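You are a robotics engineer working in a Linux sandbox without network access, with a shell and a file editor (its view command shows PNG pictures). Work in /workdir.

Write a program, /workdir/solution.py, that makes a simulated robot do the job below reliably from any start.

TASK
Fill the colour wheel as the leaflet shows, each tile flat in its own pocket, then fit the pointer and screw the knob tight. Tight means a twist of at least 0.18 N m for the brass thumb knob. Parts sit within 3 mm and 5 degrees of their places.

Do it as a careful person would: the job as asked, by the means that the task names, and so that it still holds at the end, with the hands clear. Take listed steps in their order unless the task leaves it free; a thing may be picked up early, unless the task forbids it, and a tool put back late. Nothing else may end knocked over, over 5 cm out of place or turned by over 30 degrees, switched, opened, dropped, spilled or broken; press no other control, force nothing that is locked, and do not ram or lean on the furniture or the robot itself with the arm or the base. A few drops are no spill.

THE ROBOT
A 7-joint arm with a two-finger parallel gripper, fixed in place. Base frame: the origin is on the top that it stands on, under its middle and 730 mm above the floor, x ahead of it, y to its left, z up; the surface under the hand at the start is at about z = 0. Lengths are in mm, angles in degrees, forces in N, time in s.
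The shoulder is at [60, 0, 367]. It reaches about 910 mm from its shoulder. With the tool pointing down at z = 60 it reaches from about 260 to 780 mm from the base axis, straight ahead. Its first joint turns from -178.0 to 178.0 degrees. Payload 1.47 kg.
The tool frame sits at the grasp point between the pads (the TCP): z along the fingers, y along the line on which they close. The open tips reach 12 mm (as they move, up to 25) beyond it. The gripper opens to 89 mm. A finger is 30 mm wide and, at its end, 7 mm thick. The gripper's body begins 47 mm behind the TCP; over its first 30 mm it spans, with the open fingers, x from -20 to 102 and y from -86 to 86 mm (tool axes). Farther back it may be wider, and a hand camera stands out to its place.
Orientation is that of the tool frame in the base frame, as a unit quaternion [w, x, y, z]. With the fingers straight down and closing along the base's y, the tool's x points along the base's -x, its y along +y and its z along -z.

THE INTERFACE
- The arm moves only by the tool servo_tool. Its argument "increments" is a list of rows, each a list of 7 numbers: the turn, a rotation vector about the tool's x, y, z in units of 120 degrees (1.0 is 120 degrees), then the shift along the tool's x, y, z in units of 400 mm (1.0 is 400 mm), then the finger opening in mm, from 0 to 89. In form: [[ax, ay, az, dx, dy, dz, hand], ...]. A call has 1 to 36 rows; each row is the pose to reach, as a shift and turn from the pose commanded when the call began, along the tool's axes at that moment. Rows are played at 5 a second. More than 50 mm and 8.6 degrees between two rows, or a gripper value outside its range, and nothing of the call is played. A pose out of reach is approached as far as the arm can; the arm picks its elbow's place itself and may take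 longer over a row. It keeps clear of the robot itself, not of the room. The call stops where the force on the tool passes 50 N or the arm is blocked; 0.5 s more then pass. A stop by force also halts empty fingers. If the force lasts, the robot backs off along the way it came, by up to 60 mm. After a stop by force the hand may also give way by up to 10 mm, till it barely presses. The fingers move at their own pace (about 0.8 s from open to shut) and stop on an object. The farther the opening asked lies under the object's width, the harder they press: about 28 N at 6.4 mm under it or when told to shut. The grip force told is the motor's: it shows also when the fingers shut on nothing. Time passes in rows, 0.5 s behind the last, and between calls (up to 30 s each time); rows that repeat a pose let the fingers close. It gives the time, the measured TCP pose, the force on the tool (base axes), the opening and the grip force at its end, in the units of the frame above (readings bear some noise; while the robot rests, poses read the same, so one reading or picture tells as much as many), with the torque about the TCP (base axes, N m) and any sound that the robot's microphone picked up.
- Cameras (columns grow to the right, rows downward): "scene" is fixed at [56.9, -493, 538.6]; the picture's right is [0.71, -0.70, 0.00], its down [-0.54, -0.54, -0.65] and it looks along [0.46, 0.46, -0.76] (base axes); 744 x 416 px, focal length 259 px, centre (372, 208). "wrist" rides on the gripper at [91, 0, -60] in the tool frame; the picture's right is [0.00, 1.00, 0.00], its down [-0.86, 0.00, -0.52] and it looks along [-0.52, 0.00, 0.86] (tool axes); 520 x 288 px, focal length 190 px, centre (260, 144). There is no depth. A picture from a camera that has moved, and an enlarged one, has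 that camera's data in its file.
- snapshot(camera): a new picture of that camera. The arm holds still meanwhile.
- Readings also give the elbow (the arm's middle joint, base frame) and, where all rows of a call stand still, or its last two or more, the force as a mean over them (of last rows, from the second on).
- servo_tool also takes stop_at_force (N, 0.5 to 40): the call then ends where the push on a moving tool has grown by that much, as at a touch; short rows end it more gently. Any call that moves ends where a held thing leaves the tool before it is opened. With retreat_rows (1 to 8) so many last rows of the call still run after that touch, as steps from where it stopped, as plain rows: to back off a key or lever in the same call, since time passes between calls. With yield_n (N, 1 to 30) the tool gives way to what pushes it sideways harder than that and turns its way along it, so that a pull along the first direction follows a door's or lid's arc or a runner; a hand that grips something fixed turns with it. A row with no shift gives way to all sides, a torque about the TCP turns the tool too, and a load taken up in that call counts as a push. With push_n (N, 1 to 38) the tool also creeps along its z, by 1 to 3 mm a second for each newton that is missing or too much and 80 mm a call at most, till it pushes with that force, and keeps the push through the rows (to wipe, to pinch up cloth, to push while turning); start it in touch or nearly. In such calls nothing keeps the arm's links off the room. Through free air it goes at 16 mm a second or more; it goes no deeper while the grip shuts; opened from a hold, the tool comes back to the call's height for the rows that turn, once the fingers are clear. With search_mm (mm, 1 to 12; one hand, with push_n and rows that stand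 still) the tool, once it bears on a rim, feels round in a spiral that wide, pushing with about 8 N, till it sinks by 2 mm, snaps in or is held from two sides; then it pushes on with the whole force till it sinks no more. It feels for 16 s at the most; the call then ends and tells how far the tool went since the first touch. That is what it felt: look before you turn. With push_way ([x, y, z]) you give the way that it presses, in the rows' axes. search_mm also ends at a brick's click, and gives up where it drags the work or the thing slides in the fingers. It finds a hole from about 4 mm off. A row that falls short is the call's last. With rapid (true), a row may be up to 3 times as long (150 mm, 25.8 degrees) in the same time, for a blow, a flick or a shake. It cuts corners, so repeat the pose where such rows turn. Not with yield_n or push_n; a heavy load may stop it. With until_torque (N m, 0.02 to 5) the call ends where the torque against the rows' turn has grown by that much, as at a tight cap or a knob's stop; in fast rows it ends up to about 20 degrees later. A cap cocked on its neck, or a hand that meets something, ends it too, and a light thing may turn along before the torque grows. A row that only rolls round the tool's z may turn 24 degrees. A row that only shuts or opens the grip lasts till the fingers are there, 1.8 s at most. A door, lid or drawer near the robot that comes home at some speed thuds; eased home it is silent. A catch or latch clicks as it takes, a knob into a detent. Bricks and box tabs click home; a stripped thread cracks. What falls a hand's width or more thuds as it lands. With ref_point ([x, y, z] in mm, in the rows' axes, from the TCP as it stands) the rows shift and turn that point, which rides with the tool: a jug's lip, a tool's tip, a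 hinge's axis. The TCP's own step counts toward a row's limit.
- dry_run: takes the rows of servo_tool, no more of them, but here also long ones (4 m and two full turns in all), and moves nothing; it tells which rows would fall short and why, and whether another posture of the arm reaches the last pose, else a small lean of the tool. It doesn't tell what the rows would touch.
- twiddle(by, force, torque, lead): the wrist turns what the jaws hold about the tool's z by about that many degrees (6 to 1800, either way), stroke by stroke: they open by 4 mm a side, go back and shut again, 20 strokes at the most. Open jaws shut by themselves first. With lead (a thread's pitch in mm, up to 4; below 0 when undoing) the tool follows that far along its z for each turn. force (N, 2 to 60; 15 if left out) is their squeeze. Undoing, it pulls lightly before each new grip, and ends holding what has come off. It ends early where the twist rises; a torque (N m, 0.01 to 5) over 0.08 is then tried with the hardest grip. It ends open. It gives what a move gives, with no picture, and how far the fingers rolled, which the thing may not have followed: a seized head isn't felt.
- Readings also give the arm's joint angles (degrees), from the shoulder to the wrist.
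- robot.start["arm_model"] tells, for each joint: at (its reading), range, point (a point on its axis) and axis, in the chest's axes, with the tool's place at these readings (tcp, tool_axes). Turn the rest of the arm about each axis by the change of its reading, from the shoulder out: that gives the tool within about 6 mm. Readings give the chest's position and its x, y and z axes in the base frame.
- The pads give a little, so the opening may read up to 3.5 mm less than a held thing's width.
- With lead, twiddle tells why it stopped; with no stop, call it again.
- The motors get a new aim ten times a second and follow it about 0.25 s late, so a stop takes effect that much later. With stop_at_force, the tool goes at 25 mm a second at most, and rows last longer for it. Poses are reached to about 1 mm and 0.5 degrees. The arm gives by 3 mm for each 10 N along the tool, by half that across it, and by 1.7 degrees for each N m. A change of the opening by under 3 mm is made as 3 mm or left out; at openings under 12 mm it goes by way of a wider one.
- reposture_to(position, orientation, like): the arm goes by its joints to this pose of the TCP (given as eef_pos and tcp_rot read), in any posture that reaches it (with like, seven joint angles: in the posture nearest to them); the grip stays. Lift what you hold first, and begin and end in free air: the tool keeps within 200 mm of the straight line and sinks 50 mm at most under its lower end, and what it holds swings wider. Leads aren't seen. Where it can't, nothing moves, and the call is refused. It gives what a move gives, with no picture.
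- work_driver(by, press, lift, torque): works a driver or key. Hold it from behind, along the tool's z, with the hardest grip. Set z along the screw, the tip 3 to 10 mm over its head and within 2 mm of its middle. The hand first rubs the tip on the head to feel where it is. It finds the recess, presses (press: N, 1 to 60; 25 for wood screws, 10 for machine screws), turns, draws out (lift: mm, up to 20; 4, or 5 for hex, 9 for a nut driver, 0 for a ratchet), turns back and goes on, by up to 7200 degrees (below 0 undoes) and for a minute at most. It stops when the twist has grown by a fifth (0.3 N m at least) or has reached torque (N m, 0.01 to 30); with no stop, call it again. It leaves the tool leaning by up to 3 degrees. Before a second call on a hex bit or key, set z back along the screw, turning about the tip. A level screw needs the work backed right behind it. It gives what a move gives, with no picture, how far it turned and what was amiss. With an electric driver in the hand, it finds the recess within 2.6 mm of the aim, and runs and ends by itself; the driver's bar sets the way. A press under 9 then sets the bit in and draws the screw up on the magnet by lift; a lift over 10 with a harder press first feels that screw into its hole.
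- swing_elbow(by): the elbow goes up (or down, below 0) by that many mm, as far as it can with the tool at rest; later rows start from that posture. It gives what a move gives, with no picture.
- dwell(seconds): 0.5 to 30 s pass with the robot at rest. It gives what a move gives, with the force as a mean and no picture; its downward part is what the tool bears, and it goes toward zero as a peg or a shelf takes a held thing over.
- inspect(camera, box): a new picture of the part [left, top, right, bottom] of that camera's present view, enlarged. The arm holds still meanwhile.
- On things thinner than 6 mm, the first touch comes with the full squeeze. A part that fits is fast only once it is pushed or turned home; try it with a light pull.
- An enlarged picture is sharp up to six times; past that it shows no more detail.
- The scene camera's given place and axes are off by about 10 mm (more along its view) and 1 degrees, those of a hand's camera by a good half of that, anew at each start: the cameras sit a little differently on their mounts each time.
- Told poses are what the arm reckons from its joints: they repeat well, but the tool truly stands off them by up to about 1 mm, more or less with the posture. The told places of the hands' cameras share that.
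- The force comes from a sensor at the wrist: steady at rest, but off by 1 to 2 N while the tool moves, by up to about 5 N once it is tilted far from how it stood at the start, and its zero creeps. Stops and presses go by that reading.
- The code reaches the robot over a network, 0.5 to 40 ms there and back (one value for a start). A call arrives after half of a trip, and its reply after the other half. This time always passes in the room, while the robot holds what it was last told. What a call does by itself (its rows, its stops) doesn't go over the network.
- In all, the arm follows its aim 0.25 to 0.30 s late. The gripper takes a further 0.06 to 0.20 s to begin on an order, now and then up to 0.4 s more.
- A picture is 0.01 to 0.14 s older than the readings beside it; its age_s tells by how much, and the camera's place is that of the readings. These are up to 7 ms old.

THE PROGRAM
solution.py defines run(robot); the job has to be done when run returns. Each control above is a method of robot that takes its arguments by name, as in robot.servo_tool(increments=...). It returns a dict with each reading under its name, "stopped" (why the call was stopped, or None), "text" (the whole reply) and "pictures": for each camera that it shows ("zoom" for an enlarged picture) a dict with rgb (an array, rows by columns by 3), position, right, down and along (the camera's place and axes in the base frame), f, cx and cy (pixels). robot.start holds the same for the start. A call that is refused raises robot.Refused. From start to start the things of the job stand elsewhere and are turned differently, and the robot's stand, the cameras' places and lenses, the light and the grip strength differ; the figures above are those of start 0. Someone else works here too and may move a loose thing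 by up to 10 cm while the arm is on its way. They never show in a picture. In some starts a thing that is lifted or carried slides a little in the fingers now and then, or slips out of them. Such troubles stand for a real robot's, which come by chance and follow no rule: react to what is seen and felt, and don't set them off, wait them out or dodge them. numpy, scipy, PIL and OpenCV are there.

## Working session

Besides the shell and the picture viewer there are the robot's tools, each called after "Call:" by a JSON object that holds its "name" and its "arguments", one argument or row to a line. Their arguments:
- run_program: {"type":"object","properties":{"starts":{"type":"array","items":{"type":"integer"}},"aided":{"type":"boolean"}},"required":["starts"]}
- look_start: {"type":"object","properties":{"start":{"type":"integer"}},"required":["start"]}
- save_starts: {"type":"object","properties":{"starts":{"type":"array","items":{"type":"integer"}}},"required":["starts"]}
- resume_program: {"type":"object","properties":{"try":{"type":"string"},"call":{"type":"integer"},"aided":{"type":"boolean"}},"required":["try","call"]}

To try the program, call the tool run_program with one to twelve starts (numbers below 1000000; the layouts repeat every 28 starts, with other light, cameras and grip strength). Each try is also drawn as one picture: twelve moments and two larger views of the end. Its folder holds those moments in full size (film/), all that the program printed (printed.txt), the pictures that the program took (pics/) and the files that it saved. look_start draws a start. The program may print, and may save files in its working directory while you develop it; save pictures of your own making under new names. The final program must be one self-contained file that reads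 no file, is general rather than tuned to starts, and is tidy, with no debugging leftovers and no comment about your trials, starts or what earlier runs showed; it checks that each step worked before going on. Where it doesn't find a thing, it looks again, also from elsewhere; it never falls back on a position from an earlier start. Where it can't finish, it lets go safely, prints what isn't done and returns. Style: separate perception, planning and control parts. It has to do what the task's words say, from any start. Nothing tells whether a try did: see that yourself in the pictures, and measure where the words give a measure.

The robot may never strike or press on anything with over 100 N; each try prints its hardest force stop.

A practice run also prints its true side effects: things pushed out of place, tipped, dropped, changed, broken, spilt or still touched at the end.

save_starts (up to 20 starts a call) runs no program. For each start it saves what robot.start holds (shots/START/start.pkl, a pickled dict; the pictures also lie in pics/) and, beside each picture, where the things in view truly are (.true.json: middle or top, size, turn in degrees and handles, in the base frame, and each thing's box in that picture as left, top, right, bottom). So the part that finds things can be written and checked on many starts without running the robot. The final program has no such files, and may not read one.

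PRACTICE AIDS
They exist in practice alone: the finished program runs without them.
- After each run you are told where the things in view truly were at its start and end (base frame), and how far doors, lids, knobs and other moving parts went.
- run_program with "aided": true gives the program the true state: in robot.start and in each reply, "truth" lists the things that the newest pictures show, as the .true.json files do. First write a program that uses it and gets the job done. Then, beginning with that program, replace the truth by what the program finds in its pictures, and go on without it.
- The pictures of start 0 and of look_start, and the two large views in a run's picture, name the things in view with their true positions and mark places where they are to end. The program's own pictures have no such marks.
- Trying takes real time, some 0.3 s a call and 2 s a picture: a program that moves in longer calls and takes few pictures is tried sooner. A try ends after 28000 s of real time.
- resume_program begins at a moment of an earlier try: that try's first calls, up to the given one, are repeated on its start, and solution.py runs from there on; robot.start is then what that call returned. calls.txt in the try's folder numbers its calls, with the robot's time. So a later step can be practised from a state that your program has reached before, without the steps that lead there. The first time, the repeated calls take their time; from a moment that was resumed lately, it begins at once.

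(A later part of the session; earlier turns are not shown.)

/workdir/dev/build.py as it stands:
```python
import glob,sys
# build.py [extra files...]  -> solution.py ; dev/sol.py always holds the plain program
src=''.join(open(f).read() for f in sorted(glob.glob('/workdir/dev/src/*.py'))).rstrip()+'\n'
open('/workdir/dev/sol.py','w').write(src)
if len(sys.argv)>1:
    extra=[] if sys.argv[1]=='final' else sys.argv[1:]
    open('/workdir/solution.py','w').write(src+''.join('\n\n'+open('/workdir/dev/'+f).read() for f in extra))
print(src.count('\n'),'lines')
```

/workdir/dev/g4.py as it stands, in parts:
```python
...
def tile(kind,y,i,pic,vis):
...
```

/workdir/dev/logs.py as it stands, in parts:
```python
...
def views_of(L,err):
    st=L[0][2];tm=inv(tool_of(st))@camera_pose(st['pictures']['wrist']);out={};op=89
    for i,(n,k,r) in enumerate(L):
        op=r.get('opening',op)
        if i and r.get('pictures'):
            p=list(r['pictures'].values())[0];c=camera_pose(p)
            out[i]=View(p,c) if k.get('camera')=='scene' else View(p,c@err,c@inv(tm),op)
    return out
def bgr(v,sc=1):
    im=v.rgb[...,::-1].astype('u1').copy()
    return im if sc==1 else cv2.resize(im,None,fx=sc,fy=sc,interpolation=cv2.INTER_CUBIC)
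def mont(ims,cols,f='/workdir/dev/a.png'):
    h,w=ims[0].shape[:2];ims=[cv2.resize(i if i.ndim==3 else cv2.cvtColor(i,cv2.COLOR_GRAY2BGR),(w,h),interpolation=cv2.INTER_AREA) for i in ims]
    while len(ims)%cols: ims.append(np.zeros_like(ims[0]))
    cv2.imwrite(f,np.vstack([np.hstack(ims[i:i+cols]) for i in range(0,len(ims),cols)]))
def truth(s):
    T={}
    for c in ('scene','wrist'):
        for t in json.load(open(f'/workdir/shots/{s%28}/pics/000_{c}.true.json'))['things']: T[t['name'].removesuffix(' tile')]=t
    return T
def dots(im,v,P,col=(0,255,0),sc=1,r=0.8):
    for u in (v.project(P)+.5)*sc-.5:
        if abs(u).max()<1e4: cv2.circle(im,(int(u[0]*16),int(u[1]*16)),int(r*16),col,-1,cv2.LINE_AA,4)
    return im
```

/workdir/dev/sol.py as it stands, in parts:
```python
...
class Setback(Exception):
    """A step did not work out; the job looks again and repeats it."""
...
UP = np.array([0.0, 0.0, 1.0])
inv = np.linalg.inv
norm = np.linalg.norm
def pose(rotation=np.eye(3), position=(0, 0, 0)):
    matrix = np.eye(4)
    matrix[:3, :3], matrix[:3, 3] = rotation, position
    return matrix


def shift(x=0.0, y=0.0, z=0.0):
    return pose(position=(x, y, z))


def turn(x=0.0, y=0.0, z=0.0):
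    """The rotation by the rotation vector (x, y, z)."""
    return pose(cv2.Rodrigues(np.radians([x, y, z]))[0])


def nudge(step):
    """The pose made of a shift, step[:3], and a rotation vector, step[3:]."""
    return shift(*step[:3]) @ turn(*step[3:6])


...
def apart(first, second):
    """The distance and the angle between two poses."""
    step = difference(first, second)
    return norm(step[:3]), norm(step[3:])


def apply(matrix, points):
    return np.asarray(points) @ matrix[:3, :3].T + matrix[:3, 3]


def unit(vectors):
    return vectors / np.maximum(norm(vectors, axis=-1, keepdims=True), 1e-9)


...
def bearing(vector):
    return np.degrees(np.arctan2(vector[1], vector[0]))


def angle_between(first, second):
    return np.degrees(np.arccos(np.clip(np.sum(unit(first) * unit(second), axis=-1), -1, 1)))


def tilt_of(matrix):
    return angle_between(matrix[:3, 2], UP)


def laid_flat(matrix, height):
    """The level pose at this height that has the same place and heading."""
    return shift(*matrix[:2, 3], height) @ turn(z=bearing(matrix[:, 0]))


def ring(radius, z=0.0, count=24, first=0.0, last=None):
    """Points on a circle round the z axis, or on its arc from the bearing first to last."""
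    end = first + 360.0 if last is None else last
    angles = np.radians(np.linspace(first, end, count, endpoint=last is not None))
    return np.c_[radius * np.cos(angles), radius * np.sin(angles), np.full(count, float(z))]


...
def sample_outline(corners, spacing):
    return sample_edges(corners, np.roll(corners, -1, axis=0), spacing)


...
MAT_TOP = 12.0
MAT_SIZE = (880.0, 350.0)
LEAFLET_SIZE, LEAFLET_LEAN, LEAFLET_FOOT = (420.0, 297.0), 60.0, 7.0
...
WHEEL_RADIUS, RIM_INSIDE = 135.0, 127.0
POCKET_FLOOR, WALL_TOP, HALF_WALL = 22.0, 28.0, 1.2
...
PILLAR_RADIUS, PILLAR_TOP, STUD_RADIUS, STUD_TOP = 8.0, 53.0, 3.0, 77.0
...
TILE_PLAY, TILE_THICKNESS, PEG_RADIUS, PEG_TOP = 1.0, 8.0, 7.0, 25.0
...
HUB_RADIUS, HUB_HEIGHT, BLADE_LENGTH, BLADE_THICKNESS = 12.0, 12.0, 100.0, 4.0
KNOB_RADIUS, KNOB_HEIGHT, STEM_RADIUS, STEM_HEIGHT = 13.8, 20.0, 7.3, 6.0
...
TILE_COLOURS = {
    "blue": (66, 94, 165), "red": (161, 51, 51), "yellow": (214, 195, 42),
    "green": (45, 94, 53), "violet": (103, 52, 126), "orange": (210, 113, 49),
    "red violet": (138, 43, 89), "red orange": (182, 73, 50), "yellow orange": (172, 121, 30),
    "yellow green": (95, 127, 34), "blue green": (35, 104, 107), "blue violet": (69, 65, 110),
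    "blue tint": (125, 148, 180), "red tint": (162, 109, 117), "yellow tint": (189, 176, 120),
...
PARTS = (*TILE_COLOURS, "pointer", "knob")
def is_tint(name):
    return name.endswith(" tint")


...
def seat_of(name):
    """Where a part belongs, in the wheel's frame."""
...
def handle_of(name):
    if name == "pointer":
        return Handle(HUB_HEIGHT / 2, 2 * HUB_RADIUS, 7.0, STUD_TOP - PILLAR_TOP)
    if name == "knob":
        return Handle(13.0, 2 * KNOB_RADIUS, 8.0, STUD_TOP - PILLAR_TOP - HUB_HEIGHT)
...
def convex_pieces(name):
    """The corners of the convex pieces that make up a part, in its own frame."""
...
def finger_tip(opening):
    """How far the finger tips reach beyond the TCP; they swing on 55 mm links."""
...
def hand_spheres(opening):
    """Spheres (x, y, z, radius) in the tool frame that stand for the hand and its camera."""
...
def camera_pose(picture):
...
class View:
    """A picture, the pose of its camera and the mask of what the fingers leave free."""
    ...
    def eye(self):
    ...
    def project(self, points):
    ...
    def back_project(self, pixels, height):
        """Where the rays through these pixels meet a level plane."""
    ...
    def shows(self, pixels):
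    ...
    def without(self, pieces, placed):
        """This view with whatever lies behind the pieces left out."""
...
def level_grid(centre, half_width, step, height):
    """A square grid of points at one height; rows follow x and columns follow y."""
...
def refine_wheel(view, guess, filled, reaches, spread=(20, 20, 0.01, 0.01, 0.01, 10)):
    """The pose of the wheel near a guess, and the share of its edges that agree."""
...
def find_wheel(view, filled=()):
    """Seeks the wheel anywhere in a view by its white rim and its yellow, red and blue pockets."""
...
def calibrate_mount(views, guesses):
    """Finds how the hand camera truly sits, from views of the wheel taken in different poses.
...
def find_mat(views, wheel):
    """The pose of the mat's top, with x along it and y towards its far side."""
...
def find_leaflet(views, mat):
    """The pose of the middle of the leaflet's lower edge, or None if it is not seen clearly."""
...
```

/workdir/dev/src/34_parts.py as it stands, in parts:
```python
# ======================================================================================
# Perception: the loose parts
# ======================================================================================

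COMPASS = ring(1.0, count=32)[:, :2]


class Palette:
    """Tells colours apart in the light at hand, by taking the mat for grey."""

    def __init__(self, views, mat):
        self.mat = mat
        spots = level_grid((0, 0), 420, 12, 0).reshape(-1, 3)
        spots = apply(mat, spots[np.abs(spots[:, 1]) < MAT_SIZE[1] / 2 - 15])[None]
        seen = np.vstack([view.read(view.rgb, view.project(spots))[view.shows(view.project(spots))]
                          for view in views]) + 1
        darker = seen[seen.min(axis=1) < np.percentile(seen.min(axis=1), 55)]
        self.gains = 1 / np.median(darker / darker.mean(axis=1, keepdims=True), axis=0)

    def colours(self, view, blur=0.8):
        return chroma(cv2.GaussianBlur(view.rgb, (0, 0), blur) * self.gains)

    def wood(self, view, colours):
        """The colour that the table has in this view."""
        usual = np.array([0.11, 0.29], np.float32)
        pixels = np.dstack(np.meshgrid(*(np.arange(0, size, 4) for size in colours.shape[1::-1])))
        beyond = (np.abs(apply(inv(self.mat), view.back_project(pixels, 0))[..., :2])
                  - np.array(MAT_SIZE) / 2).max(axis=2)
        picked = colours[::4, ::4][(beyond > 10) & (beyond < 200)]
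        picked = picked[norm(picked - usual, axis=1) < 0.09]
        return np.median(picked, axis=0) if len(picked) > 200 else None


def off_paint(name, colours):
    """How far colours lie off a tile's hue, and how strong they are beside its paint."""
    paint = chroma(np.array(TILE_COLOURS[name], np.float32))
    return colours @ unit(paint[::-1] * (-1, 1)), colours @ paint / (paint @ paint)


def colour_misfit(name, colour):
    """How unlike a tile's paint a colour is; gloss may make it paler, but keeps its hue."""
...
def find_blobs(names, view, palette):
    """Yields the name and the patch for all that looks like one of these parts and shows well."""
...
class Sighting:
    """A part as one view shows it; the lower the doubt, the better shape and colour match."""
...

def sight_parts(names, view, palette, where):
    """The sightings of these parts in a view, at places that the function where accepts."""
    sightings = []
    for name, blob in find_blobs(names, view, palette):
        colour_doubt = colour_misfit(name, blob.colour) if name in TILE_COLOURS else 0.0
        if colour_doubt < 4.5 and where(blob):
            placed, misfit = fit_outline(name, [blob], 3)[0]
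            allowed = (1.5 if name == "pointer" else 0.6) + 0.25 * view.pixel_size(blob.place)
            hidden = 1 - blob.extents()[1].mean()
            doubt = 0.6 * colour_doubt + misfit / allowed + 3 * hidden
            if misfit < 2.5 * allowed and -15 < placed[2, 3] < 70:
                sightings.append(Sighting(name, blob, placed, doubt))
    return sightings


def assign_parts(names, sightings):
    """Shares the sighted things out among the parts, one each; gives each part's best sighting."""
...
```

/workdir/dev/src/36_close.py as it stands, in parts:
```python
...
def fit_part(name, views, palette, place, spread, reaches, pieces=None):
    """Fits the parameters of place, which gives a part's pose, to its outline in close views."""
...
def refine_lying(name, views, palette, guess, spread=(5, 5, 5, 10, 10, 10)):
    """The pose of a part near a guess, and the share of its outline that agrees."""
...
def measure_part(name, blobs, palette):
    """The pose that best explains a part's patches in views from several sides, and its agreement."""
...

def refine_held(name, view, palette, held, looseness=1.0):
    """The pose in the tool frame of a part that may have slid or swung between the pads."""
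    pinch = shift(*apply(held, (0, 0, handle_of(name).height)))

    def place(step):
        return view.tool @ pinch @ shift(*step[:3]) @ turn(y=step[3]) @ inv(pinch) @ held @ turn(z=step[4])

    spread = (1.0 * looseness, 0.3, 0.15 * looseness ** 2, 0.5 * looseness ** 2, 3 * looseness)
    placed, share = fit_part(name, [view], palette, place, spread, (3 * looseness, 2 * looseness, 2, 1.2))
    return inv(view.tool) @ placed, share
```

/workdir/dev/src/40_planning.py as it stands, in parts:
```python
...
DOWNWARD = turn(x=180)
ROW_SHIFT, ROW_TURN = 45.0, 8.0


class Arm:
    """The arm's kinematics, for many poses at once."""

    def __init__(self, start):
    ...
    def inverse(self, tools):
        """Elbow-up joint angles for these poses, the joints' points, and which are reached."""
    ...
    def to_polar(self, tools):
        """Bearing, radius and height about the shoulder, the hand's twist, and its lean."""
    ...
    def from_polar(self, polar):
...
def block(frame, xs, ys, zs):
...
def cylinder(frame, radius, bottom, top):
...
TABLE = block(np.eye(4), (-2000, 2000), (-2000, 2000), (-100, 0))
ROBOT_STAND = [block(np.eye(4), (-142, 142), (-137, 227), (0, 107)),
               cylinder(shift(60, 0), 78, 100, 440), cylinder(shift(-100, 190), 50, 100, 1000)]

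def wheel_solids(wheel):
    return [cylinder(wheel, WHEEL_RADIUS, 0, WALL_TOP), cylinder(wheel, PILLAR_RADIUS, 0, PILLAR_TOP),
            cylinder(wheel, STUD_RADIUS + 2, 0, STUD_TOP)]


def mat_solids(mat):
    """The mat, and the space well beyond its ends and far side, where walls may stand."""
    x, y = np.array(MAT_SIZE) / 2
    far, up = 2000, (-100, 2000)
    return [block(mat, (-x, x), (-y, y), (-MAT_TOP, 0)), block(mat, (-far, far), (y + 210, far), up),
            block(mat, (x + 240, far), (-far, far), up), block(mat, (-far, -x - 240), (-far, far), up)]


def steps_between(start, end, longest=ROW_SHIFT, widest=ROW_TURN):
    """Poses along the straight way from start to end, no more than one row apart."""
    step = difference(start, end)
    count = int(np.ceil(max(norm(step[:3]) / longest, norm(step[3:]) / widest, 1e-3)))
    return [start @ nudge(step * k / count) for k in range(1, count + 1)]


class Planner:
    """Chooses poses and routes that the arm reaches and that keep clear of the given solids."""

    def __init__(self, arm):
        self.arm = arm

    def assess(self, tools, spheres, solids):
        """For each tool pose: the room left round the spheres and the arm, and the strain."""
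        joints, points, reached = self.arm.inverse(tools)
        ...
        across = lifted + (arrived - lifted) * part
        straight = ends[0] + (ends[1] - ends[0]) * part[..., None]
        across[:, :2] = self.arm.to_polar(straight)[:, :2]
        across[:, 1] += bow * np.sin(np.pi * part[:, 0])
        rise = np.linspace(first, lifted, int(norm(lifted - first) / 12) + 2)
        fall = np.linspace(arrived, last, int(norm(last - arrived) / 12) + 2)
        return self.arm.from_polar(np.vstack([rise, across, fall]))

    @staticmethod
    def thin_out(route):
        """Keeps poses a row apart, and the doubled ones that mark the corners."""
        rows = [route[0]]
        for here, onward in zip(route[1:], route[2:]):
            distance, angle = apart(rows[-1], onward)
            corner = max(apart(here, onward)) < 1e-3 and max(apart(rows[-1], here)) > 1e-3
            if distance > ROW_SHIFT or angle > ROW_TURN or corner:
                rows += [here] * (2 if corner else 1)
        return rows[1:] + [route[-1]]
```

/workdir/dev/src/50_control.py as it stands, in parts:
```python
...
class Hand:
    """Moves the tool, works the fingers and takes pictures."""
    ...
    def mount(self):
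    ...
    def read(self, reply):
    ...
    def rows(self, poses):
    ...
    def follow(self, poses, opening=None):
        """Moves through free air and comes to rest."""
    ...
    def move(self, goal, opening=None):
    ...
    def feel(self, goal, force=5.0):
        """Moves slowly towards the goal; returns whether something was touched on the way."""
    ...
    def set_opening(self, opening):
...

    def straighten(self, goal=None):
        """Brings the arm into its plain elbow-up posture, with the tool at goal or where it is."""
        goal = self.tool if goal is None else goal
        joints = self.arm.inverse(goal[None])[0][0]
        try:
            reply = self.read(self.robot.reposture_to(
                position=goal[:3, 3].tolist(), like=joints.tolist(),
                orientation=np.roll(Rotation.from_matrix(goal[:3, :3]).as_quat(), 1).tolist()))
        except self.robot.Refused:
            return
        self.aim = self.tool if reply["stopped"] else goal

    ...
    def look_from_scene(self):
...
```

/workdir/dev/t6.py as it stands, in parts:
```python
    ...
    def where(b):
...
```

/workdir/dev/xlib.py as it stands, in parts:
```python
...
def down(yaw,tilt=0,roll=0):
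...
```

```bash
cd /workdir && python - <<'E'
s=open('dev/src/40_planning.py').read()
head=s[:s.index('class Planner:')]
head=head.replace('''ROW_SHIFT, ROW_TURN = 45.0, 8.0
''','''ROW_SHIFT, ROW_TURN = 45.0, 8.0
CRUISE_HEIGHT = 100.0      # the hand and its load travel above this, and so above all loose things
BACK_OFF = 40.0            # the length of the straight way in to a grip and out of it
FINGER_GAP = 11.0          # the room beside each finger on the way in
REGRIP_COST = 45.0         # what it costs to set a part down and take it again
''')
head=head.replace('''def wheel_solids(wheel):
    return [cylinder(wheel, WHEEL_RADIUS, 0, WALL_TOP), cylinder(wheel, PILLAR_RADIUS, 0, PILLAR_TOP),
            cylinder(wheel, STUD_RADIUS + 2, 0, STUD_TOP)]
''','''def wheel_solids(wheel):
    return [cylinder(wheel, WHEEL_RADIUS, 0, WALL_TOP), cylinder(wheel, PILLAR_RADIUS, 0, PILLAR_TOP),
            cylinder(wheel, STUD_RADIUS, 0, STUD_TOP)]


def part_solids(name, placed, doubt=0.0):
    if name == "pointer":
        return [block(placed, (-BLADE_LENGTH, BLADE_LENGTH), (-7 - doubt, 7 + doubt), (0, BLADE_THICKNESS)),
                cylinder(placed, HUB_RADIUS + doubt, 0, HUB_HEIGHT)]
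    if name == "knob":
        return [cylinder(placed, KNOB_RADIUS + doubt, 0, KNOB_HEIGHT)]
    return [cylinder(placed, 22 + doubt, 0, TILE_THICKNESS), cylinder(placed, PEG_RADIUS + doubt, 0, PEG_TOP)]


def leaflet_solid(leaflet, mat):
    """The leaflet with its stand; if it has not been seen, all the space where it may be."""
    if leaflet is None:
        return block(mat @ shift(0, MAT_SIZE[1] / 2 + 15, -MAT_TOP) @ turn(x=LEAFLET_LEAN),
                     (-290, 290), (0, LEAFLET_SIZE[1] + 25), (-250, 0))
    half = LEAFLET_SIZE[0] / 2 + 5
    return block(leaflet, (-half, half), (-10, LEAFLET_SIZE[1] + 5), (-250, 4))
''')
head+='''def sight_room(target, directions):
    """How far the lines of sight that leave a target in these directions pass from the robot's stand."""
    heights = np.array([90.0, 110, 160, 220, 300])[:, None, None] - target[2]
    points = target + directions * heights / np.maximum(directions[:, 2:], 0.2)
    return np.min([solid.distance(points) for solid in ROBOT_STAND], axis=(0, 1))


def grips_on(name):
    """The tool poses, in a part's frame, that pinch its handle; and by how much each is pitched."""
    handle = handle_of(name)
    spins = (0, 180) if name == "pointer" else range(0, 360, 10)
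    pitches = (0, 15, -15, 30, -30) + {"pointer": (), "knob": (45, 60)}.get(name, (-38, 45))
    grips = []
    for spin, pitch in itertools.product(spins, pitches):
        sine, cosine = np.sin(np.radians(pitch)), np.cos(np.radians(pitch))
        depth = max((handle.finger_room - (15 - 10 * abs(sine)) * abs(sine)) / cosine, 6.0)
        grips.append(shift(z=handle.height) @ turn(z=spin) @ DOWNWARD @ turn(y=pitch)
                     @ shift(10 * sine, 0, depth - finger_tip(handle.width)))
    return np.array(grips), np.tile(pitches, len(spins))


class Planner:
    """Chooses poses and routes that the arm reaches and that keep clear of the given solids."""

    def __init__(self, arm):
        self.arm = arm

    def assess(self, tools, spheres, solids):
        """For each tool pose: the room between each solid and the spheres or the arm, and the strain."""
        joints, points, reached = self.arm.inverse(tools)
        centres = spheres[:, :3] @ tools[:, :3, :3].transpose(0, 2, 1) + tools[:, None, :3, 3]
        forearm = [points[:, 3] + (points[:, 4] - points[:, 3]) * part for part in (0, 0.5, 0.75, 1)]
        centres = np.concatenate([centres, np.stack(forearm + [points[:, 6]], 1)], 1)
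        radii = np.r_[spheres[:, 3], 90, 55, 55, 55, 55]
        rooms = np.stack([(solid.distance(centres) - radii).min(axis=1) for solid in solids], 1)
        return rooms, np.where(reached, self.arm.strain(joints), np.inf)

    def viewpoint(self, mount, target, distance, slant, others, twist, spheres, solids):
        """A tool pose that shows the target above the fingers.

        The line of sight is about slant off the vertical and keeps away from the other directions.
        """
        sight = (mount @ turn(x=12))[:3, 2]
        leans = [(0, 0)] + [point[:2] for lean in (12, 24, 36, 48) for point in ring(lean, count=8)]
        offset = np.asarray(target[:2]) - self.arm.shoulder[:2]
        polar = np.array([(bearing(offset), 1, 0, spin, *lean)
                          for spin in np.arange(-120, 121, 15) for lean in leans])
        costs, poses = [], []
        for scale in (1.0, 1.3, 1.7):
            tools = self.arm.from_polar(polar)
            backwards = -tools[:, :3, :3] @ sight
            tools[:, :3, 3] = target + backwards * distance * scale - tools[:, :3, :3] @ mount[:3, 3]
            crowding = sum(np.maximum(slant + 5 - angle_between(backwards, other), 0) for other in others)
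            poses.append(tools)
            costs.append(np.abs(angle_between(backwards, UP) - slant) + 2 * crowding
                         + 2 * np.maximum(35 - sight_room(target, backwards), 0)
                         + 0.5 * norm(polar[:, 4:], axis=1) + 40 * (scale - 1)
                         + 0.15 * np.abs(self.arm.to_polar(tools)[:, 3] - twist))
        poses, costs = np.concatenate(poses), np.concatenate(costs)
        best, best_cost = None, np.inf
        for batch in np.array_split(np.argsort(costs), 20):
            if costs[batch[0]] >= best_cost:
                break
            rooms, strain = self.assess(poses[batch], spheres, solids)
            totals = np.where(rooms.min(axis=1) > 15, costs[batch] + strain, np.inf)
            if totals.min() < best_cost:
                best, best_cost = poses[batch[totals.argmin()]], totals.min()
        if best is None:
            raise Setback(f"no pose to look at {np.round(target)} from")
        return best

    def work_cost(self, tools, opening, solids):
        """What it costs to work at each of these poses and on the straight way in."""
        total = 0
        for poses in (tools, tools @ shift(z=-BACK_OFF)):
            rooms, strain = self.assess(poses, hand_spheres(opening), solids)
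            tightness = np.maximum(10 - rooms, 0).sum(axis=1)
            total = total + np.where(rooms.min(axis=1) > 1, strain / 2 + tightness, np.inf)
        return total

    def choose_grip(self, name, part, seats, solids, failed):
        """The best grip on a part, and the seat it serves: None if it needs a second grip."""
        grips, pitches = grips_on(name)
        width, tools = handle_of(name).width, part @ grips
        picking = self.work_cost(tools, width + 2 * FINGER_GAP, solids) + 0.4 * np.abs(pitches)
        for tool in failed:
            picking += 0.5 * np.maximum(50 - angle_between(tools[:, :3, 0], tool[:3, 0]), 0)
        if not np.isfinite(picking).any():
            raise Setback(f"no grip on the {name} is in reach")
        steady = np.abs(pitches) <= {"pointer": 30, "knob": 0}.get(name, 15)
        placing = np.full((len(seats) + 1, len(grips)), np.inf)
        placing[-1] = REGRIP_COST
        for row, seat in enumerate(seats):
            placing[row, steady] = self.work_cost(seat @ grips[steady], width + FINGER_GAP, solids)
        seat, grip = np.unravel_index((picking + placing).argmin(), placing.shape)
        return grips[grip], (*seats, None)[seat]

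    def choose_rest(self, name, held, near, mat, solids):
        """A pose on a free patch of the mat where a held part can be set down and taken again."""
        reach = norm(np.vstack(convex_pieces(name))[:, :2], axis=1).max() + 12
        spots = level_grid((0, 0), 420, 20, 0).reshape(-1, 3)
        spots = apply(mat, spots[(np.abs(spots[:, :2]) < np.array(MAT_SIZE) / 2 - reach).all(axis=1)])
        standing = [solid for solid in solids if solid.pose[2, 3] > MAT_TOP]
        room = np.min([solid.distance(spots + 5 * UP) for solid in standing], axis=0)
        radius = norm(spots[:, :2] - self.arm.shoulder[:2], axis=1)
        costs = (3 * np.maximum(reach - room, 0) + 0.2 * np.maximum(np.abs(radius - 450) - 130, 0)
                 + 0.01 * norm(spots - near, axis=1))
        choices = list(itertools.product(np.argsort(costs)[:25], range(0, 360, 30)))
        rests = np.array([shift(*spots[spot]) @ turn(z=spin) for spot, spin in choices])
        totals = (self.work_cost(rests @ inv(held), handle_of(name).width + 2 * FINGER_GAP, solids)
                  + [costs[spot] for spot, _ in choices])
        if not np.isfinite(totals).any():
            raise Setback(f"no place to set the {name} down")
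        return rests[totals.argmin()]

    def route(self, start, goal, spheres, solids):
        """The rows of a short way from start to goal, at cruising height and clear of the solids."""
        first, last = self.arm.to_polar(np.array([start, goal]))
        cruise = CRUISE_HEIGHT + max((spheres[:, 3] - spheres[:, :3] @ end[2, :3]).max() for end in (start, goal))
        top = max(first[2], last[2], cruise)
        heights = sorted({cruise, top, top + 40, top + 100, max(top, 340)})
        shapes = itertools.product(heights, (0, 0.5, 1), (0, 80, -80), (0, 70))
        routes = [self.trace(first, last, *shape) for shape in shapes]
        lengths = [np.r_[0, np.cumsum(norm(np.diff(route[:, :3, 3], axis=0), axis=1))] for route in routes]
        effort = [length[-1] + 3 * route[:, 2, 3].max() for length, route in zip(lengths, routes)]
        best, least_lack = None, 8.0
        for index in np.argsort(effort, kind="stable"):
            route, length = routes[index], lengths[index][:, None]
            rooms, strain = self.assess(route, spheres, solids)
            wanted = np.minimum(rooms[0] + 0.1 * length, rooms[-1] + 0.1 * (length[-1] - length))
            lack = np.max(np.minimum(wanted, 12) - 2 - rooms) if np.isfinite(strain[1:]).all() else np.inf
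            if lack < least_lack:
                best, least_lack = route, lack
            if lack <= 0:
                break
        if best is None:
            raise Setback(f"no clear way to {np.round(goal[:3, 3])}")
        return self.thin_out(best)

    def trace(self, first, last, height, curve, bow, stand_off):
        """Close poses that rise to a height, cross over and come down.

        The crossing is straight at curve 0 and goes round the arm's base at 1, bowed outwards by bow.
        An end near the base is left or reached from stand_off farther out.
        """
        lifted, arrived = first.copy(), last.copy()
        for end in (lifted, arrived):
            end[1] += stand_off * (end[1] < 330)
            end[2] = max(end[2], height)
        ends = self.arm.from_polar(np.array([lifted, arrived]))
        count = int(max(apart(*ends)[0] / 12, np.abs(arrived - lifted)[[0, 3, 4, 5]].sum() / 2.5)) + 2
        part = np.linspace(0, 1, count)[:, None]
        across = lifted + (arrived - lifted) * part
        straight = self.arm.to_polar(ends[0] + (ends[1] - ends[0]) * part[..., None])
        across[:, :2] = curve * across[:, :2] + (1 - curve) * straight[:, :2]
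        across[:, 1] += bow * np.sin(np.pi * part[:, 0]) * min(1, count / 15)
        rise = np.linspace(first, lifted, int(norm(lifted - first) / 12) + 2)
        fall = np.linspace(arrived, last, int(norm(last - arrived) / 12) + 2)
        return self.arm.from_polar(np.vstack([rise, across, fall]))

'''
tail=s[s.index('    @staticmethod\n    def thin_out'):]
open('dev/src/40_planning.py','w').write(head+tail)

open('dev/src/45_site.py','w').write('''class Site:
    """What is known of the things on the table, and the solids that they put in the way."""

    def __init__(self, wheel, mat):
        self.wheel, self.mat = wheel, mat
        self.leaflet = self.palette = None
        self.fitted, self.sightings, self.pointer_rests = [], [], []

    def unfitted(self):
        return [name for name in PARTS if name not in self.fitted]

    def loose(self):
        return assign_parts(self.unfitted(), self.sightings)

    def solids(self, without=None):
        solids = [TABLE, *ROBOT_STAND, *wheel_solids(self.wheel), *mat_solids(self.mat),
                  leaflet_solid(self.leaflet, self.mat), *self.pointer_rests]
        for name in self.fitted:
            solids += part_solids(name, self.wheel @ seat_of(name))
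        for name, sighting in self.loose().items():
            if name != without:
                placed = shift(*sighting.blob.place[:2], MAT_TOP) @ turn(z=bearing(sighting.pose[:, 0]))
                solids += part_solids(name, placed, doubt=6.0)
        return solids

    def is_open_to(self, view, place):
        """Whether a loose part could lie at this place and be seen there from above."""
        x, y, _ = apply(inv(self.mat), place)
        sight = view.eye - place
        line = place + sight * np.linspace(0, 0.8, 40)[:, None]
        return (abs(x) < MAT_SIZE[0] / 2 + 200 and abs(y + 50) < MAT_SIZE[1] / 2 + 200
                and angle_between(sight, UP) < 58 and sight_room(place, unit(sight)[None])[0] > 0
                and leaflet_solid(self.leaflet, self.mat).distance(line).min() > -5)

    def accepts(self, name, blob):
        """Whether a patch can be this loose part, and is not what is already in the wheel."""
        taken = [*self.fitted, "yellow"] if name == "knob" else self.fitted
        seats = [apply(self.wheel @ seat_of(other), (5, 0, TILE_THICKNESS)) for other in taken
                 if other in TILE_COLOURS and name != "pointer"]
        middle = blob.view.project(blob.place)
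        return self.is_open_to(blob.view, blob.place) and all(
            norm(blob.view.back_project(middle, seat[2]) - seat) > 20 for seat in seats)

    def note(self, view):
        """Replaces what was known of the patch of table that a view shows well by what it shows now."""
        def shown(place):
            around = view.project(place + ring(45.0, count=8))
            return view.shows(around[None]).all() and self.is_open_to(view, place)

        self.sightings = [sighting for sighting in self.sightings if not shown(sighting.blob.place)]
        self.sightings += sight_parts(self.unfitted(), view, self.palette, self.accepts)

    def forget(self, place):
        self.sightings = [sighting for sighting in self.sightings if norm(sighting.blob.place - place) > 30]


''')
def sub(f,a,b,n=1):
    s=open(f).read(); assert s.count(a)>=1,(f,a); open(f,'w').write(s.replace(a,b,n))
f='dev/src/34_parts.py'
sub(f,'''def sight_parts(names, view, palette, where):
    """The sightings of these parts in a view, at places that the function where accepts."""''','''def sight_parts(names, view, palette, accepts):
    """The sightings of these parts in a view, among the patches that the given function accepts."""''')
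sub(f,'where(blob)','accepts(name, blob)')
sub('dev/src/36_close.py','''def refine_held(''','''def refine_seated(name, view, palette, seat):
    """The pose of a part near its seat; of a tile, only what stands above the walls is matched."""
    pieces = convex_pieces(name)
    if name in TILE_COLOURS:
        pieces[0][:, 2] = np.maximum(pieces[0][:, 2], WALL_TOP - POCKET_FLOOR - 0.5)
    return fit_part(name, [view], palette, lambda step: seat @ nudge(step),
                    (2, 2, 0.5, 1, 1, 4), (4, 2, 1.2), pieces)


def refine_held(''')
sub('dev/src/50_control.py','''    def straighten(''','''    def hunt(self, force, width):
        """Bears down and feels round for the hole."""
        self.read(self.robot.servo_tool(increments=self.rows([self.aim] * 3), push_n=force, search_mm=width,
                                        push_way=(-self.aim[2, :3]).tolist()))
        self.aim = self.tool

    def straighten(''')

open('dev/src/60_job.py','w').write('''# ======================================================================================
# The job
# ======================================================================================

ATTEMPTS = 8
# Places to look at, in the mat's frame: along its middle, along its near side, and beyond.
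SURVEY = [(-420, 0), (-140, 0), (140, 0), (420, 0)]
WIDER_SURVEY = [(250, -200), (0, -190), (-250, -200), (-500, -150), (-380, 170), (380, 170), (500, -150)]


@dataclass
class Load:
    """The part in the hand, its pose in the tool frame, and its seat in the wheel's frame."""
    name: str
    held: np.ndarray
    seat: np.ndarray = None


class Job:
    def __init__(self, robot):
        self.arm = Arm(robot.start)
        self.hand, self.planner = Hand(robot, self.arm), Planner(self.arm)
        self.site = self.load = None
        self.failed_grips = []

    # ---- Getting about and looking

    def spheres(self, opening=None):
        spheres = hand_spheres(opening or max(self.hand.opening, 14.0))
        if self.load is None:
            return spheres
        corners = apply(self.load.held, np.vstack(convex_pieces(self.load.name)))
        return np.vstack([spheres, np.c_[corners, np.ones(len(corners))]])

    def travel(self, goal, opening=None, without=None):
        solids = self.site.solids(without or (self.load and self.load.name))
        self.hand.follow(self.planner.route(self.hand.aim, goal, self.spheres(opening), solids), opening)

    def look_at(self, target, distance, height=None, slant=0.0, others=(), twist=None):
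        """Takes the hand camera to where it shows the target, and a picture this many mm high."""
        opening = None if self.load else (89.0 if height is None else 60.0)
        twist = self.arm.to_polar(self.hand.aim[None])[0, 3] if twist is None else twist
        goal = self.planner.viewpoint(self.hand.mount, target, distance, slant, others, twist,
                                      self.spheres(opening), self.site.solids())
        self.travel(goal, opening)
        if abs(self.hand.joints[2]) > 30:
            self.hand.straighten(goal)
        return self.hand.look(None if height is None else target, height)

    def on_mat(self, x, y):
        return apply(self.site.mat, (x, y, 0))

    # ---- The survey

    def take_bearings(self):
        """Finds the wheel and the mat from afar, and raises the arm into its working posture."""
        scene = self.hand.look_from_scene()
        polar = self.arm.to_polar(self.hand.tool[None])
        polar[0, 1:3] = 360, 340
        self.hand.move(pose(self.hand.tool[:3, :3], self.arm.from_polar(polar)[0, :3, 3]), 89.0)
        polar[0, 3] = np.copysign(90, polar[0, 3])
        self.hand.straighten(self.arm.from_polar(polar)[0])
        for look in (lambda: scene, self.hand.look_from_scene, self.hand.look):
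            view = look()
            wheel = find_wheel(view)
            if wheel is not None:
                self.site = Site(laid_flat(wheel, MAT_TOP), find_mat([view], wheel))
                return
        raise Setback("the wheel is not in sight")

    def calibrate(self):
        """Views the wheel from several poses to learn how the hand camera sits; returns the views."""
        site, views, guesses = self.site, [], []
        self.hand.mount_error = np.eye(4)
        side = np.copysign(1, self.arm.to_polar(self.hand.aim[None])[0, 3])
        for offset, distance, twist in ((0, 300, 90), (50, 200, 45), (0, 260, 0), (-50, 200, -45), (0, 300, -90)):
            target = apply(site.wheel, (0, 0, WALL_TOP)) + offset * site.mat[:3, 0]
            view = self.look_at(target, distance, twist=side * twist)
            wheel = find_wheel(view)
            if wheel is not None:
                views, guesses, site.wheel = views + [view], guesses + [wheel], laid_flat(wheel, MAT_TOP)
        if len(views) < 4:
            raise Setback("the wheel showed in too few views")
        mount_error, wheel, shares = calibrate_mount(views, guesses)
        if min(shares) < 0.7:
            raise Setback("the views of the wheel disagree")
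        self.hand.mount_error, site.wheel = mount_error, wheel
        for view in views:
            view.camera = view.camera @ mount_error
        return views

    def survey(self):
        if self.site is None:
            self.take_bearings()
        site, views = self.site, self.calibrate()
        site.mat = find_mat(views, site.wheel)
        site.leaflet, site.palette = find_leaflet(views, site.mat), Palette(views, site.mat)
        for view in views[::2]:
            site.note(view)
        for x, y in SURVEY:
            site.note(self.look_at(self.on_mat(x, y), 380))
        for x, y in WIDER_SURVEY:
            loose = site.loose()
            if len(loose) == len(PARTS) and max(sighting.doubt for sighting in loose.values()) < 3.5:
                break
            self.glance(self.on_mat(x, y))

    def glance(self, target, slant=0.0):
        """Notes what lies round the target, if the camera can be brought there."""
        try:
            self.site.note(self.look_at(target, 300, slant=slant))
        except Setback as setback:
            print(f"could not look round: {setback}")

    # ---- Finding things again

    def relocate_wheel(self):
        site = self.site
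        last = apply(site.wheel, (0, 0, WALL_TOP))
        for target, slant in ((last, 0), (last, 25), (self.on_mat(-120, 0), 0), (self.on_mat(120, 0), 0)):
            view = self.clear_of_parts(self.look_at(target, 330, slant=slant))
            wheel = find_wheel(view, site.fitted)
            if wheel is not None:
                site.wheel, _ = refine_wheel(view, laid_flat(wheel, MAT_TOP), site.fitted, (6, 4, 2))
                return
        raise Setback("the wheel is not in sight")

    def clear_of_parts(self, view):
        """The view without the held part and the fitted pointer, which hide walls of the wheel."""
        if self.load:
            view = view.without(convex_pieces(self.load.name), view.tool @ self.load.held)
        if "pointer" in self.site.fitted:
            view = view.without(convex_pieces("pointer"), self.site.wheel @ seat_of("pointer"))
        return view

    def track_wheel(self, view, reaches):
        """The wheel's pose as this close view has it, or None if it is not where it was."""
        wheel, share = refine_wheel(self.clear_of_parts(view), self.site.wheel, self.site.fitted,
                                    reaches, (5, 5, 1, 0.2, 0.2, 3))
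        if share < 0.55:
            return None
        self.site.wheel = laid_flat(wheel, MAT_TOP)
        return wheel

    def find(self, name):
        """A close sighting of a loose part: where it was last seen, near there, or anywhere."""
        site = self.site
        further = [self.hand.tool[:3, 3] * (1, 1, 0)] + [self.on_mat(*spot) for spot in SURVEY + WIDER_SURVEY]
        while True:
            known = site.loose().get(name)
            if known is not None:
                view = self.look_at(known.blob.place, 190, height=150)
                site.forget(known.blob.place)
                site.note(view)
                seen = site.loose().get(name)
                if seen is not None and seen.blob.view is view:
                    return seen
                further.insert(0, known.blob.place)
            if not further or len(further) > 15:
                raise Setback(f"the {name} is not in sight")
            self.glance(further.pop(0))

    def measure(self, name):
        """The pose of a loose part, from views on several sides."""
        blobs = [self.find(name).blob]
        place = blobs[0].place
        for slant in (45, 45, 45) if name == "knob" else (35,):
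            view = self.look_at(place, 170, 240 if name == "pointer" else 130, slant,
                                [blob.view.eye - place for blob in blobs])
            near = [blob for _, blob in find_blobs([name], view, self.site.palette)
                    if norm(blob.place - place) < 40]
            blobs += sorted(near, key=lambda blob: norm(blob.place - place))[:1]
        if len(blobs) < 2:
            raise Setback(f"the {name} did not show from the side")
        part, share = measure_part(name, blobs, self.site.palette)
        if share < 0.6:
            raise Setback(f"the outline of the {name} is unclear")
        return laid_flat(part, part[2, 3]) if tilt_of(part) < (6 if name == "knob" else 3) else part

    # ---- Picking up and setting down

    def pick(self, name):
        site, hand, handle = self.site, self.hand, handle_of(name)
        part = self.measure(name)
        spins = {"pointer": (0, 180), "knob": range(0, 360, 45) if tilt_of(part) < 1 else ()}.get(name, (0,))
        seats = [site.wheel @ seat_of(name) @ turn(z=spin) for spin in spins]
        grip, seat = self.planner.choose_grip(name, part, seats, site.solids(name), self.failed_grips)
        self.failed_grips.append(part @ grip)
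        self.travel(part @ grip @ shift(z=-BACK_OFF), handle.width + 2 * FINGER_GAP, without=name)
        view = hand.look(apply(part, (0, 0, handle.height / 2)), 160 if name == "pointer" else 110)
        part, share = refine_lying(name, [view], site.palette, part, (3, 3, 0.3, 0.3, 0.3, 4))
        if share < 0.55:
            raise Setback(f"the {name} is no longer where it was")
        if hand.feel(part @ grip):
            raise Setback(f"the fingers met something on their way to the {name}")
        hand.set_opening(0.0)
        pinch = (0, 0, handle.height)
        offset = apply(inv(hand.tool) @ part, pinch) - apply(inv(grip), pinch)
        self.load = Load(name, shift(*offset * (1, 0, 1)) @ inv(grip), None if seat is None else inv(site.wheel) @ seat)
        if not self.still_holds():
            raise Setback(f"the fingers shut to {hand.opening} mm on the {name}")
        site.forget(site.loose()[name].blob.place)
        if name == "pointer" and not site.pointer_rests:
            site.pointer_rests = [block(laid_flat(part, MAT_TOP), (-70, 70), (-15, 15), (0, 8))]

    def still_holds(self):
        return abs(self.hand.opening - handle_of(self.load.name).width + 0.5) < 3

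    def check_load(self, view):
        """Measures how the load sits in the fingers, which may have changed on the way."""
        load, palette = self.load, self.site.palette
        held, share = refine_held(load.name, view, palette, load.held)
        if share < 0.8:
            slid, slid_share = refine_held(load.name, view, palette, load.held, looseness=4)
            if slid_share > share + 0.05:
                held, share = slid, slid_share
        if share < 0.5:
            load.seat = None
            raise Setback(f"it is unclear how the {load.name} sits in the fingers")
        load.held = held

    def let_go(self):
        """Opens the fingers a little and draws the hand back along them."""
        width, self.load = self.hand.opening, None
        self.hand.set_opening(max(width, 14.0) + FINGER_GAP)
        self.hand.move(self.hand.aim @ shift(z=-22))
        self.hand.move(self.hand.aim @ shift(z=-30), 60.0)

    def set_down(self):
        """Stands the load on a free patch of the mat."""
        site, hand, load = self.site, self.hand, self.load
        rest = self.planner.choose_rest(load.name, load.held, hand.tool[:3, 3], site.mat, site.solids(load.name))
        self.travel(shift(z=BACK_OFF) @ rest @ inv(load.held))
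        hand.feel(shift(z=-8) @ rest @ inv(load.held), force=3.0)
        if (hand.tool @ load.held)[2, 3] > MAT_TOP + 15:
            self.glance(rest[:3, 3])
            raise Setback(f"the {load.name} met something on its way down")
        self.let_go()
        self.glance(rest[:3, 3])

    # ---- Fitting

    def tool_at_seat(self, wheel, height):
        return wheel @ shift(z=height) @ self.load.seat @ inv(self.load.held)

    def line_up(self):
        """Brings the load close over its seat by sight; returns the wheel's pose as seen from there."""
        site, hand, load = self.site, self.hand, self.load
        high, low = CRUISE_HEIGHT + 2 - MAT_TOP - load.seat[2, 3], handle_of(load.name).entry + 4
        for _ in range(3):
            self.travel(self.tool_at_seat(site.wheel, max(high, low + 10)))
            view = hand.look(apply(hand.tool @ load.held, (0, 0, -10)), 190)
            self.check_load(view)
            wheel = self.track_wheel(view, (8, 5, 3, 1.5))
            if wheel is not None:
                hand.move(self.tool_at_seat(wheel, max(high, low + 10)))
                hand.move(self.tool_at_seat(wheel, low))
                view = hand.look(apply(hand.tool @ load.held, (0, 0, 0)), 150)
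                self.check_load(view)
                wheel = self.track_wheel(view, (4, 2, 1.2))
            if wheel is not None:
                hand.move(self.tool_at_seat(wheel, low - 1))
                return wheel
            self.relocate_wheel()
        raise Setback("the wheel does not stay in place")

    def height_over_seat(self, wheel):
        return (inv(wheel @ self.load.seat) @ self.hand.tool @ self.load.held)[2, 3]

    def insert(self):
        """Lowers a tile into its pocket, or the pointer down the stud, and lets go."""
        hand, name = self.hand, self.load.name
        wheel = self.line_up()
        hand.feel(self.tool_at_seat(wheel, -3))
        if self.height_over_seat(wheel) > 2:
            hand.hunt(10.0, 3.0)
        if self.height_over_seat(wheel) > 2:
            raise Setback(f"the {name} stops {self.height_over_seat(wheel):.1f} mm above its seat")
        self.let_go()

    def screw_on(self):
        raise Setback("todo")

    def check_seated(self, name):
        site = self.site
        view = self.hand.look(apply(site.wheel @ seat_of(name), (0, 0, 8)), 240 if name == "pointer" else 150)
        site.fitted.append(name)
        wheel = self.track_wheel(view, (4, 2, 1.2))
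        site.fitted.pop()
        if wheel is None:
            raise Setback("the wheel has moved")
        part, share = refine_seated(name, view, site.palette, wheel @ seat_of(name))
        distance, angle = apart(wheel @ seat_of(name), part)
        if share < 0.6 or distance > 2.2 or angle > 3.5:
            raise Setback(f"the {name} does not sit right")

    def fit(self, name):
        while self.load is None or self.load.seat is None:
            if self.load is None:
                self.pick(name)
            if self.load.seat is None:
                self.set_down()
        if name == "knob":
            self.screw_on()
        else:
            self.insert()
        self.check_seated(name)
        self.site.fitted.append(name)
        self.failed_grips = []

    # ---- The whole

    def recover(self):
        """Gets the hand free after a setback."""
        if self.load is not None and not self.still_holds():
            self.let_go()
        elif self.hand.tool[2, 3] < CRUISE_HEIGHT + 20:
            self.hand.move(shift(z=15) @ self.hand.aim if self.load else self.hand.aim @ shift(z=-25))

    def persist(self, step, *arguments):
        for attempt in range(ATTEMPTS):
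            try:
                if attempt:
                    self.recover()
                return step(*arguments)
            except Setback as setback:
                print(f"setback: {setback}")
        raise Setback("too many setbacks")

    def stand_clear(self):
        if self.load is not None:
            self.set_down()
        if self.site is not None:
            self.look_at(self.site.wheel[:3, 3], 330)


def run(robot):
    job = Job(robot)
    try:
        job.persist(job.survey)
        for name in PARTS:
            job.persist(job.fit, name)
    except Setback as setback:
        print(f"giving up: {setback}")
    job.persist(job.stand_clear)
    undone = job.site.unfitted() if job.site else PARTS
    print(f"not done: {', '.join(undone)}" if undone else "done: the wheel is full, the pointer on, the knob tight")
''')
E
python dev/build.py
cat > dev/t11.py <<'E'
# offline: grip planning on the true layouts
import sys,time;sys.path.insert(0,'dev')
from logs import *
for s0 in map(int,sys.argv[1:]):
    st=pickle.load(open(f'shots/{s0}/start.pkl','rb'));arm=Arm(st);plan=Planner(arm);T=truth(s0)
    pic=st['pictures']['scene'];sc=View(pic,camera_pose(pic));w0=find_wheel(sc);mat0=find_mat([sc],w0)
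    tw=T['colour wheel base'];w=shift(*tw['centre'][:2],12)@turn(z=tw['yaw']+90) if 0 else shift(*tw['centre'][:2],12)@turn(z=bearing(w0[:,0]));site=Site(w,shift(*(w-w0)[:2,3])@mat0)
    class B: pass
    P={}
    for n,t in T.items():
        if n in TILE_COLOURS:
            P[n]=shift(*t['centre'])@turn(z=t['yaw']+90)@shift(-(3 if is_tint(n) else 6.5),0,-12.5);b=B();b.place=np.array([*t['centre'][:2],18.]);site.sightings.append(Sighting(n,b,P[n],1))
    out=[];t0=time.time()
    for n in TILE_COLOURS:
        if n in P:
            try:
                so=site.solids(n);g,seat=plan.choose_grip(n,P[n],[w@seat_of(n)],so,[])
                tool=P[n]@g;po=arm.to_polar(tool[None])[0];pitch=180-tilt_of(g)
                co=apply(inv(g),np.vstack(convex_pieces(n)));sp=np.vstack([hand_spheres(14),np.c_[co,np.ones(len(co))]])
                if seat is None: goal=shift(z=40)@plan.choose_rest(n,inv(g),tool[:3,3],site.mat,so)@g
                else: goal=shift(z=68)@seat@g
                r=plan.route(tool,goal,sp,so);pg=arm.to_polar(goal[None])[0]
                if seat is None or pitch>1 or max(abs(po[3]),abs(pg[3]))>125: out.append(f"{n} r{po[1]:.0f} p{pitch:.0f} tw{po[3]:.0f}/{pg[3]:.0f}"+(' STAGE' if seat is None else ''))
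            except Setback as e: out.append(f'{n} !!! {e} {P[n][:3,3].round()}')
        site.fitted.append(n)
    print(s0,len(P),round(time.time()-t0),'; '.join(out),flush=True)
E
(python dev/t11.py $(seq 0 13) > /tmp/a.txt 2>&1 &  python dev/t11.py $(seq 14 27) > /tmp/b.txt 2>&1; wait); cat /tmp/a.txt /tmp/b.txt
```

```text
1681 lines
0 15 9 green r224 p15 tw1/-92; red violet r225 p15 tw-1/61; red orange r764 p15 tw-145/-15; blue violet r735 p15 tw63/-9; red tint !!! no grip on the red tint is in reach [ 103. -152.   12.]; yellow tint r236 p15 tw36/-87
1 15 10 blue r402 p15 tw-75/55; red r325 p15 tw31/-32; violet r258 p15 tw16/13 STAGE; red violet r405 p0 tw2/-4 STAGE; red orange r528 p15 tw23/-1; blue violet r602 p15 tw-120/-21; red tint r264 p15 tw-97/76
2 15 7 red violet r251 p15 tw-50/87; red orange r748 p15 tw-133/15; red tint !!! no grip on the red tint is in reach [ 103. -153.   12.]; yellow tint r237 p15 tw6/-35
3 15 9 green r180 p15 tw8/-18; red violet r214 p15 tw-72/89; blue violet r792 p30 tw22/1 STAGE; red tint r131 p30 tw-4/-0 STAGE
4 15 11 green r199 p15 tw-29/137; blue violet r785 p30 tw4/3 STAGE; red tint r144 p30 tw4/-1 STAGE; yellow tint r219 p15 tw-37/96
5 15 10 green r173 p30 tw-8/-4 STAGE; red violet r223 p15 tw-76/85; red orange r752 p15 tw0/24; red tint r130 p30 tw-2/-1 STAGE; yellow tint r210 p15 tw2/-33
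6 15 8 green r180 p15 tw8/-19; violet r260 p15 tw5/31; red violet r214 p15 tw-72/88; red orange r760 p15 tw142/-33; blue green r245 p15 tw4/15; blue violet r761 p15 tw-34/49; red tint r131 p30 tw-4/-1 STAGE; yellow tint r208 p15 tw7/-31
7 15 6 green r224 p15 tw1/-23; red violet r250 p15 tw24/-71; red tint !!! no grip on the red tint is in reach [ 103. -153.   12.]; yellow tint r237 p15 tw6/-34
8 15 16 red r415 p15 tw63/-18; violet r367 p15 tw67/-62; red violet !!! no clear way to [266. -56. 141.] [ 187. -184.   12.]; red tint r193 p15 tw44/-145
9 15 6 green !!! no grip on the green is in reach [ 107. -150.   12.]; red orange r818 p30 tw-4/-2 STAGE; blue violet r731 p15 tw-119/36; red tint r145 p30 tw30/0 STAGE; yellow tint r225 p15 tw1/-26
10 15 6 green r180 p15 tw8/-18; red orange r756 p15 tw34/-32; blue green r245 p15 tw4/16; red tint r131 p30 tw-4/-1 STAGE; yellow tint r208 p15 tw7/-30
11 15 7 red r695 p15 tw-113/61; violet r507 p15 tw14/6; red violet r211 p15 tw5/-4 STAGE; red tint r183 p15 tw8/-1 STAGE; yellow tint r246 p15 tw0/-47
12 15 7 green r180 p15 tw8/-18; red violet r214 p15 tw-72/89; red orange r766 p15 tw18/-53; red tint r131 p30 tw-4/-1 STAGE; yellow tint r208 p15 tw7/-31
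13 15 6 green !!! no grip on the green is in reach [ 107. -150.   12.]; red orange r777 p15 tw0/-140; blue violet r812 p30 tw-2/11 STAGE; red tint r145 p30 tw30/1 STAGE; yellow tint r224 p15 tw1/-26
14 15 8 green r223 p15 tw0/-23; red violet r227 p15 tw-61/98; blue violet r725 p15 tw-122/36; red tint !!! no grip on the red tint is in reach [ 106. -152.   12.]; yellow tint r238 p15 tw6/-34
15 15 6 yellow tint r225 p15 tw4/-30; violet tint r800 p30 tw-1/-1 STAGE
16 15 8 green r180 p15 tw7/-18; red violet r214 p15 tw-72/90; red orange r792 p30 tw3/1 STAGE; blue green r245 p15 tw4/16; red tint r130 p30 tw-4/-1 STAGE; yellow tint r208 p15 tw7/-30
17 15 15 red r420 p15 tw65/-18; violet r466 p15 tw131/-2; red violet r230 p15 tw143/-59; red tint r198 p15 tw52/-135
18 15 9 green !!! no grip on the green is in reach [ 107. -150.   12.]; red orange r803 p30 tw-3/-0 STAGE; blue violet r731 p15 tw-119/37; red tint r145 p30 tw30/5 STAGE
19 15 7 green r180 p15 tw8/-18; red violet r214 p15 tw-72/89; red orange r779 p15 tw6/-123; blue green r244 p15 tw4/16; blue violet r749 p15 tw49/-31; red tint r131 p30 tw-4/-1 STAGE; yellow tint r208 p15 tw6/-31
20 15 8 blue r213 p15 tw-51/92; yellow r136 p30 tw2/-42 STAGE; green r738 p15 tw-29/1; orange r212 p15 tw4/-125; red violet r723 p15 tw105/-53; yellow orange r780 p30 tw17/9 STAGE; yellow green r823 p45 tw-5/1 STAGE; blue green r794 p30 tw0/1 STAGE; blue violet r238 p15 tw39/-59
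21 15 8 green r176 p15 tw8/-19; red orange r750 p15 tw42/-34; blue violet r781 p30 tw4/-0 STAGE; red tint r126 p30 tw6/1 STAGE; yellow tint r205 p15 tw6/-31
22 15 8 green r224 p15 tw1/-24; red violet r224 p15 tw-70/87; red orange r761 p15 tw-147/-5; red tint !!! no grip on the red tint is in reach [ 103. -153.   12.]; yellow tint r237 p15 tw6/-35
23 15 8 green r180 p15 tw8/-18; red violet r214 p15 tw-72/89; red orange r791 p30 tw-4/-7 STAGE; blue green r245 p15 tw4/16; blue violet r753 p15 tw-138/19; red tint r131 p30 tw-4/-1 STAGE; yellow tint r208 p15 tw7/-31
24 15 7 green r180 p15 tw8/-19; red violet r214 p15 tw-72/87; blue green r245 p15 tw4/14; red tint r131 p30 tw-4/0 STAGE; yellow tint r208 p15 tw7/-32
25 15 7 green r180 p15 tw7/-18; red violet r214 p15 tw-72/89; blue green r244 p15 tw4/15; blue violet r728 p15 tw-44/-1; red tint r130 p30 tw-4/-1 STAGE
26 15 7 green r224 p15 tw1/-23; red violet r224 p15 tw-70/88; red orange r747 p15 tw14/-24; red tint !!! no grip on the red tint is in reach [ 103. -152.   12.]; yellow tint r237 p15 tw6/-34
27 15 7 green !!! no grip on the green is in reach [ 107. -150.   12.]; orange r718 p15 tw-110/23; red orange r822 p45 tw-3/-7 STAGE; blue violet r742 p15 tw-2/-3; red tint r145 p30 tw30/-0 STAGE; yellow tint r224 p15 tw1/-25; orange tint r841 p45 tw-2/0 STAGE
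```

```bash
cd /workdir && cat > dev/t12.py <<'E'
import sys,time;sys.path.insert(0,'dev')
from logs import *
ims=[]
def wire(im,v,sc):
    for z,c in ((100,(0,255,0)),(80,(0,0,255))):
        C=np.array([(-135,-130,z),(135,-130,z),(135,220,z),(-135,220,z)],float);dots(im,v,sample_outline(C,8)[0],c,sc,1)
    dots(im,v,ring(100,0,60),(255,255,0),sc,1)
    return im
for r in ('013_start9','014_start27','014_start6'):
    L,N=load(r);V=list(views_of(L,N[0]['mount_error']).values())
    sc=[(v.shows(v.project(np.array([[(135,-130,100),(135,0,100),(135,220,100),(0,-130,100),(100,0,0)]]))).sum()+norm(v.eye[:2])/1000,i) for i,v in enumerate(V) if v.tool is not None]
    for _,i in sorted(sc)[-2:]:
        v=V[i];im=(255*(bgr(v,1.5)/255.)**.55).astype('u1');ims.append(wire(im,v,1.5))
mont(ims,2)
E
python dev/t12.py
```

```text
(no output)
```

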